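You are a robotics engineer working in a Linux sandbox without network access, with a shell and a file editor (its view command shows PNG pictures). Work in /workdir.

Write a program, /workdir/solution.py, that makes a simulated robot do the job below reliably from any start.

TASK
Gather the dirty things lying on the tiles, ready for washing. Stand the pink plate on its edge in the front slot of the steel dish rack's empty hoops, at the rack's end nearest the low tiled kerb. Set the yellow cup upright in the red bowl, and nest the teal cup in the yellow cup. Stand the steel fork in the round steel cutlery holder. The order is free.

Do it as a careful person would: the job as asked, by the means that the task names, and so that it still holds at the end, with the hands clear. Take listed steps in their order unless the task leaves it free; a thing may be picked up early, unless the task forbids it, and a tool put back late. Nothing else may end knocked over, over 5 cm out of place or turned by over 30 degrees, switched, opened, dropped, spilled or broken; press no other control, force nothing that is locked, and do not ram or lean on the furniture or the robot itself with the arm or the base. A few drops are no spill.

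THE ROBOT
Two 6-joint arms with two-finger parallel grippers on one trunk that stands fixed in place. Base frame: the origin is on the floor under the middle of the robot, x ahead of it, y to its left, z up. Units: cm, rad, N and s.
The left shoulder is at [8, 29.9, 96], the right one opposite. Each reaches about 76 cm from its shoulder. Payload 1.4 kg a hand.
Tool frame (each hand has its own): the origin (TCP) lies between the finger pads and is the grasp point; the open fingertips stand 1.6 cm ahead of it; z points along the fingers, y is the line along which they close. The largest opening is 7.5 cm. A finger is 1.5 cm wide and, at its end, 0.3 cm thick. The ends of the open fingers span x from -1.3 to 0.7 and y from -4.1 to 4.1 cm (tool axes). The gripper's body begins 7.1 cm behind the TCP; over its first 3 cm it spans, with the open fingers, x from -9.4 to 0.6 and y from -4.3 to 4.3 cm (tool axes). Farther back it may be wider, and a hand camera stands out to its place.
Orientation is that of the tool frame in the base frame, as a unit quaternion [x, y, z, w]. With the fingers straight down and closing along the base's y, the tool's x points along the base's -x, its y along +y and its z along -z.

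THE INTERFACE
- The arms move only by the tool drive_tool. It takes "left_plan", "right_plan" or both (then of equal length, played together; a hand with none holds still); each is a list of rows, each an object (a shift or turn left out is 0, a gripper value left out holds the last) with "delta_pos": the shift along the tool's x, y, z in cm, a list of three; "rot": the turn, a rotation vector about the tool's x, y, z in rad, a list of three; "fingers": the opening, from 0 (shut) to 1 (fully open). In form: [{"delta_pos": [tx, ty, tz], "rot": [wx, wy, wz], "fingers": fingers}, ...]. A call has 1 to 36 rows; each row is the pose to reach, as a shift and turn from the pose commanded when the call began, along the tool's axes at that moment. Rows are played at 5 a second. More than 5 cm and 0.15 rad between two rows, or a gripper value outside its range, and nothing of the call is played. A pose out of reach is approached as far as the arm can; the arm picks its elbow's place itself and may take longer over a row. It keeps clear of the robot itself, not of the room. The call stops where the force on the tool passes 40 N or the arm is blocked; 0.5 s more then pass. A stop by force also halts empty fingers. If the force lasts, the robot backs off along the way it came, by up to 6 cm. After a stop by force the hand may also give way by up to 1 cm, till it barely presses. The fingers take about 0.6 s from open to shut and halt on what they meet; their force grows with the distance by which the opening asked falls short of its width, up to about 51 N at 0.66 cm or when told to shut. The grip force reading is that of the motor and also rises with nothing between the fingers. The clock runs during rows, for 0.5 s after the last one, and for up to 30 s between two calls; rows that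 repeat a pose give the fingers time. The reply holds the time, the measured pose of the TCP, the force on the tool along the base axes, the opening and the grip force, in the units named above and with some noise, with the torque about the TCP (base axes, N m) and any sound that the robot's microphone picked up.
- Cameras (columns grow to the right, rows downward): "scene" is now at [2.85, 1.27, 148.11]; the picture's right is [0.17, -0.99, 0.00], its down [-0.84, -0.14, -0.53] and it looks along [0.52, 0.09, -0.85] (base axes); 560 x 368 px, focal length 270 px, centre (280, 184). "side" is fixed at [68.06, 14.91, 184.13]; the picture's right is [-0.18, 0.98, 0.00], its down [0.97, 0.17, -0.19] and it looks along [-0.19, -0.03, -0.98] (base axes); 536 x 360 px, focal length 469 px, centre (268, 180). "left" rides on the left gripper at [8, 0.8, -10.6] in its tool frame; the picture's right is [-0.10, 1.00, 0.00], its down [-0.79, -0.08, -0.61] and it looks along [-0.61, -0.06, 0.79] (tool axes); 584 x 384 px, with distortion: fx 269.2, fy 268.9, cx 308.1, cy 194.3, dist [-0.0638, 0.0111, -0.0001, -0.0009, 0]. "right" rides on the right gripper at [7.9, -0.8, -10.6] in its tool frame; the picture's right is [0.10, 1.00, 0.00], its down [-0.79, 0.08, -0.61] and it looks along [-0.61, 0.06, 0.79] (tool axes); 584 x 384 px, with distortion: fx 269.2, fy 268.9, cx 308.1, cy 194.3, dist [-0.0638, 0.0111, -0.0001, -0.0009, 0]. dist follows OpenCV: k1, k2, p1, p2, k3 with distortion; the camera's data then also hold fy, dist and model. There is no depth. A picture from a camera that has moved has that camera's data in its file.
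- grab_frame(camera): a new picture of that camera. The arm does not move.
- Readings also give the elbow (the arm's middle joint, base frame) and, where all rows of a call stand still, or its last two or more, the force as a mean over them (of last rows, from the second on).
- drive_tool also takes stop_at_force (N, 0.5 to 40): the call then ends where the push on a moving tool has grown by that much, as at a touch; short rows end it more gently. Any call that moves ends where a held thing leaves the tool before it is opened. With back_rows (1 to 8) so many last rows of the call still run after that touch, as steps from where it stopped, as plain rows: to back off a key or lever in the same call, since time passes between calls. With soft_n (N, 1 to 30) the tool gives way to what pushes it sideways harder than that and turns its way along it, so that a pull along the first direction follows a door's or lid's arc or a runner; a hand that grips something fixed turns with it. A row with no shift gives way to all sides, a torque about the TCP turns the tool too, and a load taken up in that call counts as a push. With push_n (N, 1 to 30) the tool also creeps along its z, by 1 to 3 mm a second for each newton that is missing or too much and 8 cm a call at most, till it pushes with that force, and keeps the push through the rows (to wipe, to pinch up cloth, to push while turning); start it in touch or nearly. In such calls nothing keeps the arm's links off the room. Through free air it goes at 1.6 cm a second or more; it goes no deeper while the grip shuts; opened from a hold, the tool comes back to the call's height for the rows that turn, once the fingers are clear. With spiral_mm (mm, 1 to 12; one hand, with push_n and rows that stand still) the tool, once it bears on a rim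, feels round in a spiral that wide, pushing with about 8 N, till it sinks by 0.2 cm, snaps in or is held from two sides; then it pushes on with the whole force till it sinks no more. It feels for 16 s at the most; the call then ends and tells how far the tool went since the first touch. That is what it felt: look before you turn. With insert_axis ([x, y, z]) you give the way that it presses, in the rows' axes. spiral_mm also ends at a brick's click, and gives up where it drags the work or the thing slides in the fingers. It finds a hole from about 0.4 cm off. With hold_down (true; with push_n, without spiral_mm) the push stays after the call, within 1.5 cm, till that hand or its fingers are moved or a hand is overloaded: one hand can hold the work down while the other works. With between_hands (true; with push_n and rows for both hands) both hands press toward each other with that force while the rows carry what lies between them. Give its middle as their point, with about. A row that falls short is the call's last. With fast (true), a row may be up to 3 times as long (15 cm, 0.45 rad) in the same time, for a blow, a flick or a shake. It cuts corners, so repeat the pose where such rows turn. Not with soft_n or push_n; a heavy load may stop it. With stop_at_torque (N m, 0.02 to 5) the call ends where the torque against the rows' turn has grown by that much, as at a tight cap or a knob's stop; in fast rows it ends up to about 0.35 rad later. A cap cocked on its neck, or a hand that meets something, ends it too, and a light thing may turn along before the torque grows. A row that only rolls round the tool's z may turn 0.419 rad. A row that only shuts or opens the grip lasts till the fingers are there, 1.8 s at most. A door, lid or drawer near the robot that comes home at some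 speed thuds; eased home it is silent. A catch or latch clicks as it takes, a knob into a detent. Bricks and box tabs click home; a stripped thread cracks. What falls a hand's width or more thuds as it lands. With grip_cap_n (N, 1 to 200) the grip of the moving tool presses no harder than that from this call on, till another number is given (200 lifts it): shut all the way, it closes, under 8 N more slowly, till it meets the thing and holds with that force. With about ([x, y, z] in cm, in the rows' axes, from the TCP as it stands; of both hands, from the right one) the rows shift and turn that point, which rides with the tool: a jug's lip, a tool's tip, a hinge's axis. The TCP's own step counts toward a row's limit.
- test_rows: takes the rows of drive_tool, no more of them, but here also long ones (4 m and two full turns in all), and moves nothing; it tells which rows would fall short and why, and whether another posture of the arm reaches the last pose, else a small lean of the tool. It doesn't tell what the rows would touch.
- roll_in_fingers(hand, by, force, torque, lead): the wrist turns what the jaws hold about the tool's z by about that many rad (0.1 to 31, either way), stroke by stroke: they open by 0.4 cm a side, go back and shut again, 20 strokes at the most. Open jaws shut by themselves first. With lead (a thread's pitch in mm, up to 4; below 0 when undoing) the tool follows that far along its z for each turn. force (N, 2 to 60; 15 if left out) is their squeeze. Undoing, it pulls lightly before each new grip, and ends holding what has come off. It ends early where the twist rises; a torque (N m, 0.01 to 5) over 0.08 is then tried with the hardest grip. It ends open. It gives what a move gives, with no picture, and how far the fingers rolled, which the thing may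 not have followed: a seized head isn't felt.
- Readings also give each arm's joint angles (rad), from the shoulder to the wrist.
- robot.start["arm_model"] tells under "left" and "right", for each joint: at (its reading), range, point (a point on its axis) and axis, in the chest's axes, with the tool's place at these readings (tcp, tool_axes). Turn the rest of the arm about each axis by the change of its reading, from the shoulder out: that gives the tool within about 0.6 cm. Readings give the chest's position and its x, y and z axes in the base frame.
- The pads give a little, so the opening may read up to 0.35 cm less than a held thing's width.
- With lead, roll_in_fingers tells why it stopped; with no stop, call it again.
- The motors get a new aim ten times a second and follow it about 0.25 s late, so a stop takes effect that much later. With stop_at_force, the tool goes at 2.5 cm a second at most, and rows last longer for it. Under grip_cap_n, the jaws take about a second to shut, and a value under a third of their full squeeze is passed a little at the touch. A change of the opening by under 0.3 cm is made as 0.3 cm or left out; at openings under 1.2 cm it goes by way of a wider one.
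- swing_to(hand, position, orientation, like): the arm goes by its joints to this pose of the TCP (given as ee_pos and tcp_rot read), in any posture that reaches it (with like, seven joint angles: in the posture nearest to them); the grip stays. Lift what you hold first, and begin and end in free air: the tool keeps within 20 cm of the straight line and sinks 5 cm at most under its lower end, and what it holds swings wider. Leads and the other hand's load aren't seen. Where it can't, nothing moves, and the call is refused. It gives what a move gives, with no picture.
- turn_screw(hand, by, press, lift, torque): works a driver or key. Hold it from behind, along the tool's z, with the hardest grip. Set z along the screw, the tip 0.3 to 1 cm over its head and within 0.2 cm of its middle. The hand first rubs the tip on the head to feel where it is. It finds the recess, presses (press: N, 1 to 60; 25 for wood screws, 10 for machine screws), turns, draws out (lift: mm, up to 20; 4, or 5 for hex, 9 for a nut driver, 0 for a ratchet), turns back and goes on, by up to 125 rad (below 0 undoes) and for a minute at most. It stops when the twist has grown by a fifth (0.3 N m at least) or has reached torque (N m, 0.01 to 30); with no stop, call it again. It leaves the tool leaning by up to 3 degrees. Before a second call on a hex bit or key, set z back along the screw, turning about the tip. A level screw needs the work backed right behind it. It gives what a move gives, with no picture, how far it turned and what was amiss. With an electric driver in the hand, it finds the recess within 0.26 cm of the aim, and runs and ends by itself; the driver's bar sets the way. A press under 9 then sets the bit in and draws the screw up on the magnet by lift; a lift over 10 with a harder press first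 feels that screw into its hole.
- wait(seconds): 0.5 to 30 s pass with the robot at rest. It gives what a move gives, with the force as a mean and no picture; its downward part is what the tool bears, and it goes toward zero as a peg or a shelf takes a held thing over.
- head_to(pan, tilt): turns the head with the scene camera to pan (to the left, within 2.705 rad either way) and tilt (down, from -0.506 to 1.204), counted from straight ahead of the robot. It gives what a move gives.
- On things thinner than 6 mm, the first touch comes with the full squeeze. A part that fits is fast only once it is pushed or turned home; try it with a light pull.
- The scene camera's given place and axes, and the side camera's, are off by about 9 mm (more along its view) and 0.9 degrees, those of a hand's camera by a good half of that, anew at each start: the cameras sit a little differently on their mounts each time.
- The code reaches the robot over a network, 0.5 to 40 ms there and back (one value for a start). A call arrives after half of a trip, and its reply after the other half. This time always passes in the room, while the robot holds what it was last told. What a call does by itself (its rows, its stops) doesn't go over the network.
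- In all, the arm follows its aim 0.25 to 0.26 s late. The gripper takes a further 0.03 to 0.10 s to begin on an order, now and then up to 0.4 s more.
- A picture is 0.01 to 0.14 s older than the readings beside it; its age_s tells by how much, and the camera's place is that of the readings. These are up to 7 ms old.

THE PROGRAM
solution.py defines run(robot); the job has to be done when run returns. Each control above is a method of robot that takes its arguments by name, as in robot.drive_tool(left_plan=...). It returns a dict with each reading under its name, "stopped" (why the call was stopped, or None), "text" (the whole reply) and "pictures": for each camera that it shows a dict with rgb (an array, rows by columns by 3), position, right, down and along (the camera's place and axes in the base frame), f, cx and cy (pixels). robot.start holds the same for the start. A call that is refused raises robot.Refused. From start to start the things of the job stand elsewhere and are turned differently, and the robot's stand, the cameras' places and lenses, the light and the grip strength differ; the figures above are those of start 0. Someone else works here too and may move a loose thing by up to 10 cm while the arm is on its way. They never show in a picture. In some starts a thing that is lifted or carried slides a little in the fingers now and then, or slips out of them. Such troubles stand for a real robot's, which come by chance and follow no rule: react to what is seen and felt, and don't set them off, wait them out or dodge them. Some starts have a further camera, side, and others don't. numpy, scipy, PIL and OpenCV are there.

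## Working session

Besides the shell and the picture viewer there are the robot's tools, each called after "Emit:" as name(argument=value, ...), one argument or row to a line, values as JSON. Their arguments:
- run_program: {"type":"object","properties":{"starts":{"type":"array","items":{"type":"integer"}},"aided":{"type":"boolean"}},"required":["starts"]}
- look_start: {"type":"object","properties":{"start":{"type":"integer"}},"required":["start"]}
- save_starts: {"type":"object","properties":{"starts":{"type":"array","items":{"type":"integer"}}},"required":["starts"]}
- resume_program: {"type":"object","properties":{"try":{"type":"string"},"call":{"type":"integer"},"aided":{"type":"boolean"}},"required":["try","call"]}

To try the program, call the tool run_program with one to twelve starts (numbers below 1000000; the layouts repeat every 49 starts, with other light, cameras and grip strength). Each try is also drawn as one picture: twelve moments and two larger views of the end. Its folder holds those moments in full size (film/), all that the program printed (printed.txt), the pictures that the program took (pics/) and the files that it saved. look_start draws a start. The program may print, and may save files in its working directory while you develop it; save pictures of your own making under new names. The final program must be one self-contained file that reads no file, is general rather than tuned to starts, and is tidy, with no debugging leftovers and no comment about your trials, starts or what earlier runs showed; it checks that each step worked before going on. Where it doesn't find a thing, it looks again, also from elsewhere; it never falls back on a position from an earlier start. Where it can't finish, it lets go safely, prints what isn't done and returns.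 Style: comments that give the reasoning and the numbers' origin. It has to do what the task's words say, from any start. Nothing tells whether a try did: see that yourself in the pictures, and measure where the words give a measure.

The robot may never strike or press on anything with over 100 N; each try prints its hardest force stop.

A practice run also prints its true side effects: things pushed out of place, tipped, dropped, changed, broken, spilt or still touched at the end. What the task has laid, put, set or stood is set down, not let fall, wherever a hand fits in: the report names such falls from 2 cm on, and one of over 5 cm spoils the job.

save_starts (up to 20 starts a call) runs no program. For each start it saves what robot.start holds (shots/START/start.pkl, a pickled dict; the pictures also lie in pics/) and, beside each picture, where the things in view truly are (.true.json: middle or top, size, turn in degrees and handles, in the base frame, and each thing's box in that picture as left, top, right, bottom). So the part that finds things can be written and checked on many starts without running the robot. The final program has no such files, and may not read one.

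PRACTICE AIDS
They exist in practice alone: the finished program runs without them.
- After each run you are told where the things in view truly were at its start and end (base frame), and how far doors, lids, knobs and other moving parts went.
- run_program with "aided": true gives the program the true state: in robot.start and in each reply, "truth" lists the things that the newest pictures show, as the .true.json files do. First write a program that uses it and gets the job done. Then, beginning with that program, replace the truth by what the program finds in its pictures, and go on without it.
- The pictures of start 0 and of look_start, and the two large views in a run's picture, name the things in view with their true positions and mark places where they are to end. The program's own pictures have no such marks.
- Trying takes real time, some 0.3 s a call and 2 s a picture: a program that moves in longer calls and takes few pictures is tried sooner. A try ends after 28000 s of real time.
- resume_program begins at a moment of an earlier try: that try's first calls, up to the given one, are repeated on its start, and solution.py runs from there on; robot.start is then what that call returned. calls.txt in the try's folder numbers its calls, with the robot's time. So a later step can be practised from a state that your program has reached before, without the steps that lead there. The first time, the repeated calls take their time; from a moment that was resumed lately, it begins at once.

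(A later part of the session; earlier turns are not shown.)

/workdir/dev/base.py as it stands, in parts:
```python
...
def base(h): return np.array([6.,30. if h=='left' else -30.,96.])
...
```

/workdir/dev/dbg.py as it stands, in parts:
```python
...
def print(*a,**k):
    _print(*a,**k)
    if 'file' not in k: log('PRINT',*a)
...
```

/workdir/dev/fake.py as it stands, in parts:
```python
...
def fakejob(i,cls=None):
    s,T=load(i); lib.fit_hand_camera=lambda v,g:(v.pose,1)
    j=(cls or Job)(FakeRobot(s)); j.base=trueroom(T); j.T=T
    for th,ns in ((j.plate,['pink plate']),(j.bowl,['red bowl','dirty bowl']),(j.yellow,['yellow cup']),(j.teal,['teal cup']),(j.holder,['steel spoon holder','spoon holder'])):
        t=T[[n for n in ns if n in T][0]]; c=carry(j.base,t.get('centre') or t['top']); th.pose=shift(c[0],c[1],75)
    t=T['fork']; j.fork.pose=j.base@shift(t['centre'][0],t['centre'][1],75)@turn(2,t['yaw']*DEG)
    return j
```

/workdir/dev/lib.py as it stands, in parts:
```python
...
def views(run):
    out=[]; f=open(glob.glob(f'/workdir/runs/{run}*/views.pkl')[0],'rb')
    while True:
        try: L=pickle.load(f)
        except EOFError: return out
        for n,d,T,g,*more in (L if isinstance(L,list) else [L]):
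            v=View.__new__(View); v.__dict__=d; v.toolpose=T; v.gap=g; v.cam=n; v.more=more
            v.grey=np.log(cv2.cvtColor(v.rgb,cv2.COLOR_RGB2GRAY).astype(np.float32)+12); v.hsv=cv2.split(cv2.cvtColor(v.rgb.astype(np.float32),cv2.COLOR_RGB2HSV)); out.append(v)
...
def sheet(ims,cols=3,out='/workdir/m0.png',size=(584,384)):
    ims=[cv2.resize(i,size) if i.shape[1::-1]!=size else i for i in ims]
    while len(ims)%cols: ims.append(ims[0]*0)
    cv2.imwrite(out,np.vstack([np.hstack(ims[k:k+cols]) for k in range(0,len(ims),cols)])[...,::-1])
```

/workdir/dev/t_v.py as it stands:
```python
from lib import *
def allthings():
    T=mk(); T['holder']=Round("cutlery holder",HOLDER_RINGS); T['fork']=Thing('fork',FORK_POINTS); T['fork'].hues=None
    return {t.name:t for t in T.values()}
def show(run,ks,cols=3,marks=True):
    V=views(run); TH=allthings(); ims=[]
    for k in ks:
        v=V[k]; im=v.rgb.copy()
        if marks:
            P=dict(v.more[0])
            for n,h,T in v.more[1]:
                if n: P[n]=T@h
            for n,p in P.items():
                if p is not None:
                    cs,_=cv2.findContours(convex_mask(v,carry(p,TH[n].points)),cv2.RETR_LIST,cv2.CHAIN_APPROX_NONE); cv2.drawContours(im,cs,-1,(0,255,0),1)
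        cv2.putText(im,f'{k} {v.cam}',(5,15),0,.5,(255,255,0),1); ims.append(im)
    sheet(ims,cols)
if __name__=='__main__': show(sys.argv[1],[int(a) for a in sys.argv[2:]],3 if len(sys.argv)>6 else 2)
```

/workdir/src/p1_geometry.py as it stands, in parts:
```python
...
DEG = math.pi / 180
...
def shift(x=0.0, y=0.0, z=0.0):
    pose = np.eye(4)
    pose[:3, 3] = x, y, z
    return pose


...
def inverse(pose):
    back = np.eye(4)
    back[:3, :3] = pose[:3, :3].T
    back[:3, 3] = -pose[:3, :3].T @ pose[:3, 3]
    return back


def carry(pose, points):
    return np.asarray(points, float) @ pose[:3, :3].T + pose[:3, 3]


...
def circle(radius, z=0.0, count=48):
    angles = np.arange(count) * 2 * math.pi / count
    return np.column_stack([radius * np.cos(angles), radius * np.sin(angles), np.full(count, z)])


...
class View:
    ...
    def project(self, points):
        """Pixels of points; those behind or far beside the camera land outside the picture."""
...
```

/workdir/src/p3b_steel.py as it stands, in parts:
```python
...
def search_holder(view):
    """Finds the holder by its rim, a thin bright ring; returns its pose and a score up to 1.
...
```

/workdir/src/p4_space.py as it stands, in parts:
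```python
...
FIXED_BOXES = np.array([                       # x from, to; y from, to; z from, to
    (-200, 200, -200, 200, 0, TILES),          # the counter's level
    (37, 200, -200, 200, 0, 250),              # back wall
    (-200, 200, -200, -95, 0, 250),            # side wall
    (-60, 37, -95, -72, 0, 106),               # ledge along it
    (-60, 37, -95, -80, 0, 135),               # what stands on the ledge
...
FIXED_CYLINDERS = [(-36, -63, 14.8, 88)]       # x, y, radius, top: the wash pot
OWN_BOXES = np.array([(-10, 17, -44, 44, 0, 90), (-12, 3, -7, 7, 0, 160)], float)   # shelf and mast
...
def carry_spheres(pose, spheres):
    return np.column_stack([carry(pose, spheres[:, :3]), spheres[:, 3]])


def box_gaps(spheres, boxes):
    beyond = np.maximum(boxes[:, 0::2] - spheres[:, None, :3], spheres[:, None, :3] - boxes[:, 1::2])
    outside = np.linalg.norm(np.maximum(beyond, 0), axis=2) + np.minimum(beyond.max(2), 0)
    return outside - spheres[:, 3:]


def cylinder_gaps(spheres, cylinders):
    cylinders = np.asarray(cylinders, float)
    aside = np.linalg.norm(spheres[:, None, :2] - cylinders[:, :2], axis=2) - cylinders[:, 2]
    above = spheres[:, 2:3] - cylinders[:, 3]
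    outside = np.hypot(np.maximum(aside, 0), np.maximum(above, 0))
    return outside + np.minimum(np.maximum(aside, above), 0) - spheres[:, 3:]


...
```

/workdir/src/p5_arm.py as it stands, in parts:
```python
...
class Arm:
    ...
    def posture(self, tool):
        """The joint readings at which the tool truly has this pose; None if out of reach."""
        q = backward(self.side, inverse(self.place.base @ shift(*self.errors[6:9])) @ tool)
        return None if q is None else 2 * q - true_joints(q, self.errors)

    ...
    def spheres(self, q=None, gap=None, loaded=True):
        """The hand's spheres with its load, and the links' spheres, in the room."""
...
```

View /workdir/m0.png

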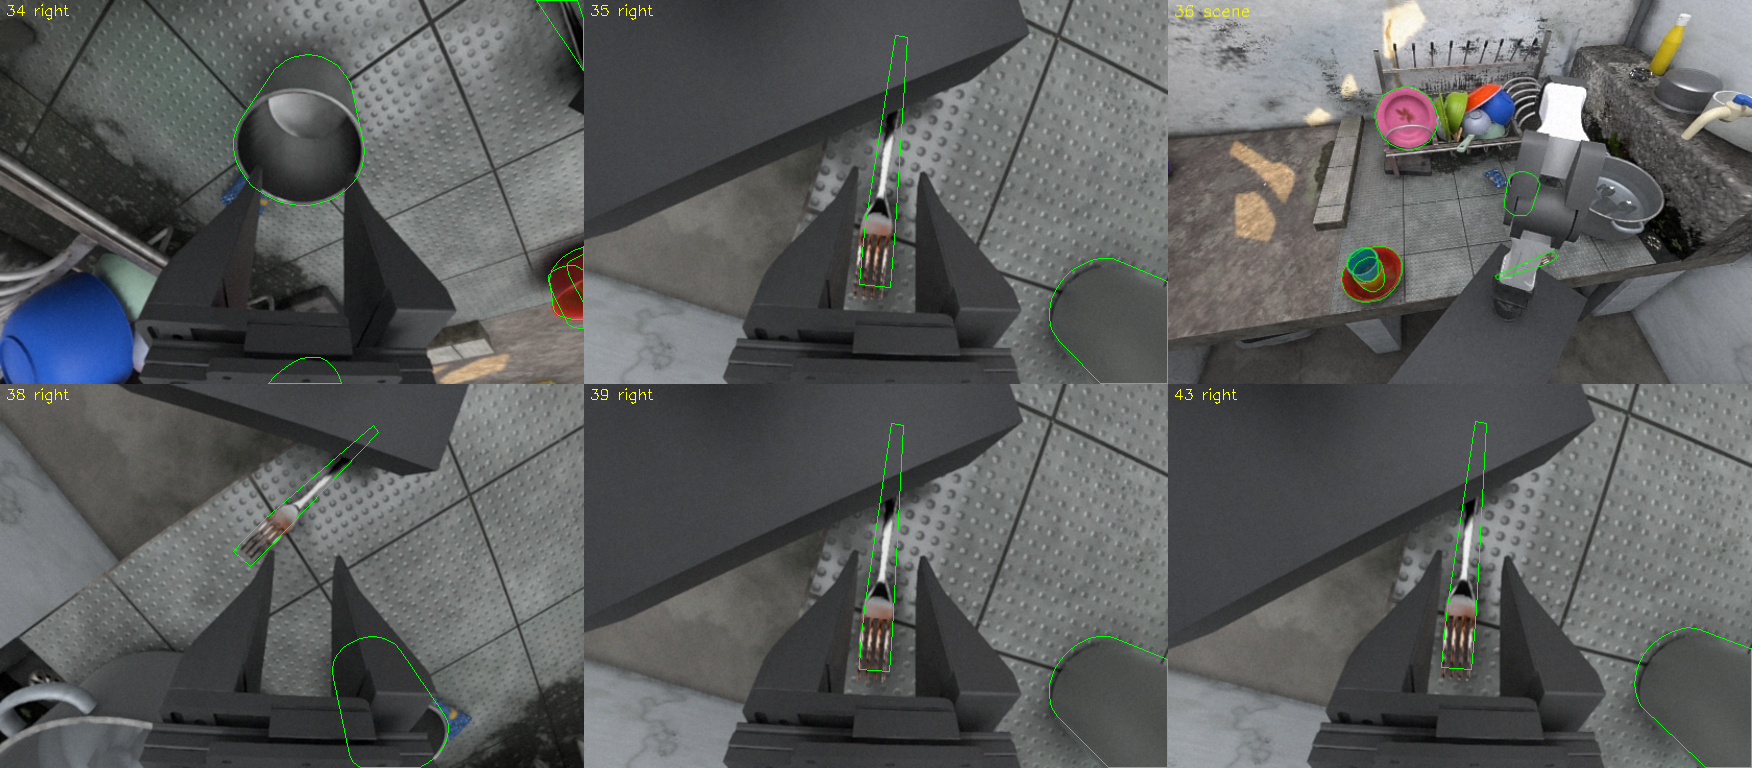

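```bash
cd /workdir/dev && cat > t_34.py <<'E'
from fake import *
V=views('012_start34'); j=fakejob(34); a=j.arms[1]
T=shift(z=-6.2)@V[35].toolpose; q=a.posture(T); print(q, j.base[:3,3], math.atan2(j.base[1,0],j.base[0,0])/DEG)
h,l=a.spheres(q,3.2); print(l); print(h[-14:]); print(box_gaps(l,FIXED_BOXES).min(0)); print(cylinder_gaps(l,FIXED_CYLINDERS).T); print(box_gaps(carry_spheres(inverse(j.base),h),OWN_BOXES).min(0))
E
python3 t_34.py; python3 - <<'E'
import cv2,numpy as np
a=cv2.imread('/workdir/runs/012_start34/film/04_262s.png'); b=cv2.imread('/workdir/runs/012_start34/film/05_365s.png'); print(a.shape); cv2.imwrite('/workdir/m0.png',np.hstack([a,b]))
E
```

```text
[-1.68  0.64  2.14  0.84  1.39  0.33] [-91.13  -1.45   0.  ] 42.0
[[-61.54 -26.7  104.79   4.5 ]
 [-59.07 -30.1  110.39   5.  ]
 [-56.24 -33.99 116.78   6.5 ]
 [-52.93 -38.54 116.99   6.  ]
 [-50.94 -41.28 110.79   4.5 ]
 [-49.7  -42.99 105.17   4.2 ]
 [-48.67 -44.41 100.49   4.2 ]
 [-47.74 -45.69  96.27   4.5 ]
 [-48.8  -44.23  92.82   4.  ]
 [-46.63 -47.21  86.94   4.  ]
 [-46.18 -47.83  91.62   3.5 ]]
[[-52.62 -42.64  81.29   1.9 ]
 [-50.   -41.97  81.28   1.9 ]
 [-47.39 -41.3   81.28   1.9 ]
 [-53.33 -39.86  82.91   1.9 ]
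 [-50.72 -39.19  82.91   1.9 ]
 [-48.1  -38.52  82.9    1.9 ]
 [-54.05 -37.08  84.53   1.9 ]
 [-51.43 -36.4   84.53   1.9 ]
 [-48.82 -35.73  84.53   1.9 ]
 [-50.26 -40.95  86.13   3.6 ]
 [-49.76 -42.9   89.7    4.  ]
 [-51.71 -35.31  88.84   1.8 ]
 [-52.4  -32.61  90.41   1.8 ]
 [-53.2  -29.52  91.87   2.8 ]]
[ 7.94 79.63 43.67 20.67 28.67 16.78 59.67 31.13 49.81 26.05 57.64 54.88 53.02 36.63 70.63 35.71 14.2   4.79]
[[29.52 28.84 28.88 26.62 21.05 15.4  10.47  5.79  5.27  0.23  1.51]]
[ 0.12 36.96]
(400, 640, 3)
```

View /workdir/m0.png

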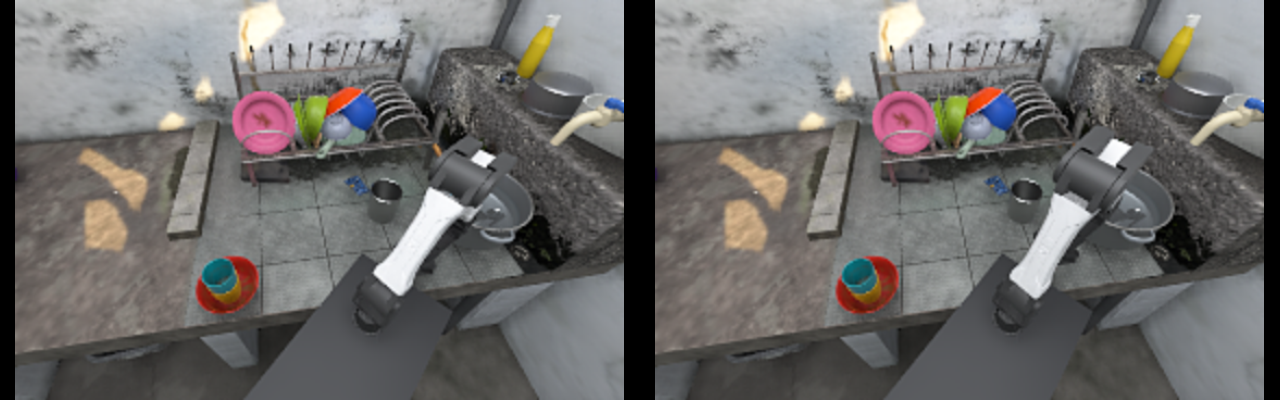

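```bash
cd /workdir && n=$(grep -n "TRUE red bowl" runs/012_start34/log.txt | sed -n 2p | cut -d: -f1); grep -n "TRUE red bowl" runs/012_start34/log.txt | head -4;  n=$(grep -n "TRUE red bowl.*tilt [1-9]" runs/012_start34/log.txt | head -1 | cut -d: -f1); sed -n $((n-32)),$((n+4))p runs/012_start34/log.txt | cut -c1-170
```

```text
13:      TRUE red bowl [-51.16  12.64  78.2 ] tilt 0 yaw 105 [75.0, 81.5] 
613:      TRUE red bowl [-51.42   6.57  81.1 ] tilt 69 yaw 123 [71.1, 91.0] 
618:      TRUE red bowl [-51.38   7.56  80.8 ] tilt 60 yaw 115 [71.0, 90.6] 
623:      TRUE red bowl [-51.35   6.64  81.1 ] tilt 69 yaw 122 [71.1, 91.0] 
!move_fork: the fingers missed the fork
!stand_fork: the fingers missed the fork
PRINT fork: the fingers missed the fork
>recover
   t=428.1 fingers 3 -> 2.97 0.0 [-53.16 -30.31  77.03] F [-2.7 -3.5 15.2]  
>back_out right
   t=429.7 right 5 rows at [-52.65 -33.53  79.36] err [ 0.09 -0.01 -2.72] 3.6 deg F [ 0.2  1.4 -2.6] gap 2.97 0.1 slack 0.62  
   t=430.8 right 3 rows at [-52.97 -33.74  82.05] err [-0.22 -0.21 -0.03] 0.6 deg F [ 0.9  0.2 -2.2] gap 2.97 0.0 slack 0.48  
>survey
   t=433.3 right 10 rows at [-48.31 -28.74 101.76] err [-0.24 -0.07  0.02] 0.9 deg F [-0.3 -1.  -1.3] gap 2.97 0.1 slack 0.09  
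      TRUE fork [-53.78 -28.58  76.1 ] tilt 0 yaw -82 [75.0, 77.2] 
  overview 72
>look_at  
>calibrate right 
   t=436.8 right 12 rows at [-31.64 -37.03  94.12] err [0.06 0.22 0.67] 0.5 deg F [-4.7  6.2 -2.6] gap 2.97 0.2 slack 0.41  
  look 73 right sd 0.05
>look_at  
>calibrate right 
   t=440.7 right 14 rows at [-50.26 -32.6   92.92] err [ 0.48 -0.38 -0.3 ] 1.4 deg F [ 0.6 -6.3 -0.4] gap 2.97 0.1 slack 0.19  
  look 74 right sd 0.05
   t=442.3 right 4 rows at [-48.18 -28.77 101.58] err [-0.11 -0.1  -0.16] 0.8 deg F [-1.6  1.6 -3.7] gap 2.97 0.0 slack 0.08  
     red bowl ([-50.9, 12.2, 75.0], 3, 0) 
     teal cup ([-47.8, 14.9, 75.0], 10, 0) 
     yellow cup ([-51.0, 13.0, 75.0], 7, 0) PLACED
     pink plate ([1.2, -0.2, 94.8], 2, 67) PLACED
     cutlery holder ([-29.6, -36.0, 75.0], 0, 0) 
     fork ([-53.5, -28.2, 75.0], -82, 0) 
>nest_teal
>calibrate left 
   t=454.4 left 51 rows at [-47.41  -1.61  88.5 ] err [ 0.1   0.11 -0.3 ] 0.1 deg F [ 0.6 -0.7  1. ] gap 7.5 0.0 slack 0.35  
      TRUE yellow cup [-51.07   1.6   78.8 ] tilt 93 yaw -8 [75.0, 82.7] 
      TRUE teal cup [-51.69  -2.9   78.6 ] tilt 90 yaw 172 [74.2, 83.1] 
      TRUE red bowl [-51.42   6.57  81.1 ] tilt 69 yaw 123 [71.1, 91.0] 
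  look 75 left sd 0.26
   t=457.8 left 12 rows at [-54.23   3.66  88.91] err [ 0.15 -0.29 -0.9 ] 0.8 deg F [  5.  -10.5  -1.1] gap 7.5 0.1 slack 0.60  
      TRUE yellow cup [-51.08   1.32  79.5 ] tilt 97 yaw -7 [75.3, 83.7] 
      TRUE teal cup [-51.69  -3.04  78.9 ] tilt 94 yaw 157 [74.2, 83.7] 
```

```bash
cd /workdir/dev && grep -h COVERED ../runs/012*/log.txt; cat > t_fh.py <<'E'
from t_v import *
def fh():
    out=[]
    for r in sorted(glob.glob('/workdir/runs/01[12]*')):
        r=r.split('/')[-1]; V=views(r)
        for k,v in enumerate(V):
            P=v.more[0]; H=P['cutlery holder']; F=P['fork']
            if H is None or any(m[0] for m in v.more[1]): continue
            pose,s=search_holder(v)
            if s>.3: out.append((f'{r[1:3]}_{r[9:]}_{k}',v,pose,F is not None and F[2,3]>80))
    return out
def crop(v,H,t,n=260):
    c=v.project(carry(H,(0,0,10))); r=int(12*v.focal[0]/np.linalg.norm(carry(H,(0,0,10))-v.pose[:3,3]))
    im=cv2.resize(cv2.getRectSubPix(v.rgb,(2*r,2*r),tuple(map(float,c))),(n,n),interpolation=cv2.INTER_CUBIC); cv2.putText(im,t,(3,14),0,.5,(255,255,0),1); return im
if __name__=='__main__':
    L=fh(); pickle.dump([(n,{k:x for k,x in v.__dict__.items() if k not in('grey','hsv')},p,f) for n,v,p,f in L],open('fh.pkl','wb'))
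    print(len(L),sum(l[3] for l in L))
    sheet([crop(v,p,n) for n,v,p,f in L if f][:18],6,size=(260,260))
E
python3 t_fh.py
```

```text
    r=_fc(v,p); log('  COVERED',r,'eye',carry(inverse(p),v.pose[:3,3])); return r
    r=_fc(v,p); log('  COVERED',r,'eye',carry(inverse(p),v.pose[:3,3])); return r
    r=_fc(v,p); log('  COVERED',r,'eye',carry(inverse(p),v.pose[:3,3])); return r
  COVERED 6.53 eye [-8.02 -7.24 29.28]
  COVERED 1.53 eye [-12.34 -17.93  39.05]
  COVERED 8.43 eye [ -2.15 -10.75  28.98]
  COVERED 1.03 eye [-11.46 -18.44  39.25]
97 16
```

View /workdir/m0.png

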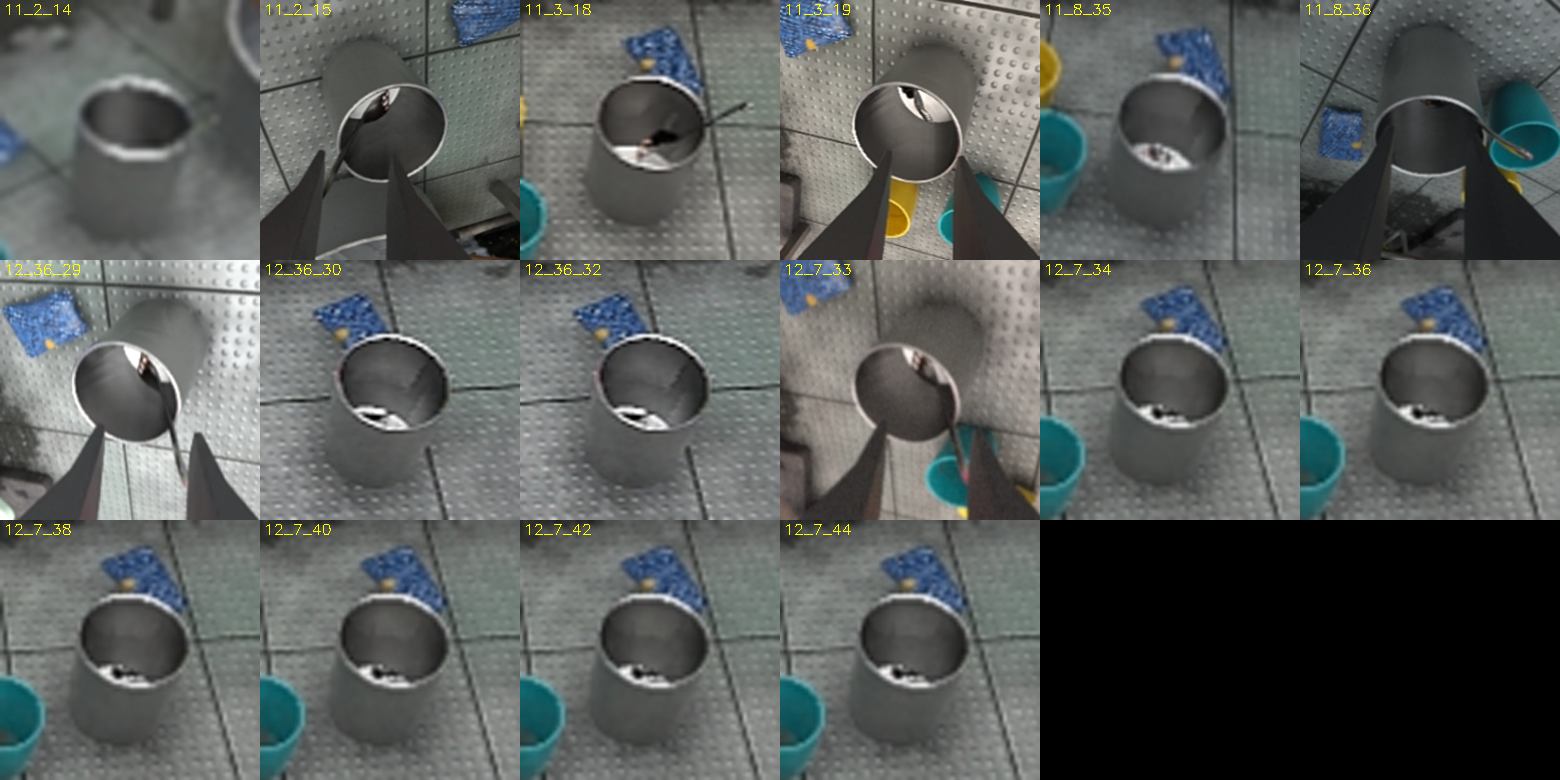

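```bash
cd /workdir && n=$(grep -n "left the tool" runs/012_start34/log.txt | head -1 | cut -d: -f1); sed -n $((n-11)),$((n))p runs/012_start34/log.txt | cut -c1-170; grep -n "move_fork" -A24 runs/012_start36/log.txt | cut -c1-170 | head -34; cd dev; cat > t_shelf.py <<'E'
from fake import *
V=views('012_start34'); j=fakejob(34); ims=[]
for k in (35,38):
    v=V[k]; im=v.rgb.copy()
    for z,c in ((90,(0,255,0)),(86,(255,255,0)),(82,(255,0,0)),(78,(0,0,255))):
        P=[(x,-44,z) for x in np.linspace(-10,17,60)]+[(17,y,z) for y in np.linspace(-44,-20,40)]
        for p in v.project(carry(j.base,P)): cv2.circle(im,tuple(np.round(p).astype(int).tolist()),1,c,-1)
    ims.append(np.clip(im*1.5,0,255).astype(np.uint8))
sheet(ims,2)
E
python3 t_shelf.py
```

```text
>reach_for right fork 
   t=779.0 right 11 rows at [-52.8  -29.64  84.01] err [ 0.19 -0.07  0.59] 1.1 deg F [ 0.8 -1.4  0.5] gap 3.27 0.1 slack 0.40  
  look 137 right sd 0.07
>refit  fork
     -> [-53.57 -29.75  75.  ] -82
   t=780.7 right 5 rows at [-52.95 -30.57  78.39] err [ 0.01  0.35 -0.03] 0.9 deg F [0.2 3.7 2.5] gap 3.27 0.1 slack 0.55  
   t=781.4 right 1 rows at [-52.96 -30.92  78.32] err [ 0.   0.  -0.1] 0.3 deg F [1.2 2.5 1.2] gap 3.27 0.1 slack 0.55  
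   t=782.7 right 4 rows at [-52.99 -31.05  77.64] err [-0.03 -0.12  1.82] 1.4 deg F [-0.8 -0.9 11.9] gap 3.25 0.1 slack 0.56  
   t=783.8 right 3 rows at [-52.92 -31.11  77.44] err [ 0.04 -0.19  1.62] 1.1 deg F [-1.7 -0.4 22.4] gap 3.24 0.0 slack 0.56  
   t=785.0 fingers 0 -> 0.42 58.1 [-53.79 -29.5   77.68] F [-1.  -3.9 16.6]  
>lift right fork 
   t=786.8 right 5 rows at [-53.43 -30.23  78.23] err [ 0.36 -0.73 -4.45] 6.4 deg F [ 0.  -0.6 -0.2] gap 0.0 40.4 slack 0.57 stopped in row 5 (right hand): the held thing
172:>move_fork  
173->calibrate right 
174-   t=153.8 right 22 rows at [-38.37 -14.45  89.65] err [ 0.39  0.5  -0.53] 0.9 deg F [4.1 2.5 0.4] gap 2.46 0.0 slack 0.54  
175-  look 20 right sd 0.12
176-   t=157.4 right 14 rows at [-38.4  -15.66  85.7 ] err [ 0.14 -0.11  0.06] 0.2 deg F [ 2.8  2.  -1.1] gap 2.46 0.1 slack 0.45  
177-  look 21 right sd 0.17
178->reach_for right fork 
179-   t=162.8 right 23 rows at [-47.88 -33.56  83.83] err [-0.01  0.01  0.18] 1.6 deg F [-4.7  0.2  0.2] gap 3.17 0.0 slack 0.67  
180-  look 22 right sd 0.14
181->refit  fork
182-     -> [-47.3  -33.92  75.  ] -11
183-   t=164.4 right 5 rows at [-46.4  -33.91  78.74] err [0.02 0.18 0.09] 0.5 deg F [-5.2  1.   2.1] gap 3.17 0.1 slack 0.83  
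184-   t=165.8 right 4 rows at [-46.18 -34.09  76.52] err [0.25 0.   0.47] 0.6 deg F [-1.3  0.   7.5] gap 3.17 0.0 slack 0.86  
185-   t=166.9 fingers 0 -> 0.57 49.8 [-46.92 -34.13  77.05] F [-0.7 -0.2  7.8]  
186->lift right fork 
187-   t=168.5 right 5 rows at [-46.82 -34.18  80.59] err [ 0.1  -0.04 -1.46] 1.4 deg F [ 2.   2.  -1.9] gap 0.57 50.4 slack 0.76  
188-   t=172.2 right 16 rows at [-43.69 -21.42  80.92] err [ 0.31 -0.31  0.27] 0.9 deg F [-0.7 -1.   0.7] gap 0.57 50.0 slack 0.73  
189-   t=174.0 right 6 rows at [-43.64 -20.82  77.26] err [0.36 0.29 0.92] 0.9 deg F [-2.6 -2.6  5.7] gap 0.57 49.7 slack 0.85  
190-   t=174.9 right 2 rows at [-43.59 -20.86  77.15] err [0.41 0.25 0.8 ] 1.0 deg F [ 0.1  1.3 10.1] gap 0.57 49.9 slack 0.85  
191->let_go right 
192-   t=176.1 fingers 3.2 -> 3.17 0.0 [-43.5  -20.93  76.58] F [1.5 3.4 7.3]  
193->back_out right
194-   t=177.6 right 5 rows at [-44.49 -19.87  80.8 ] err [-0.85 -0.53 -1.57] 2.0 deg F [ 0.5 -1.6 -2.4] gap 3.17 0.1 slack 0.68  
195-   t=178.6 right 2 rows at [-43.74 -19.29  82.35] err [-0.1   0.05 -0.02] 0.7 deg F [ 1.9  2.9 -2.5] gap 3.17 0.0 slack 0.64  
196->survey
```

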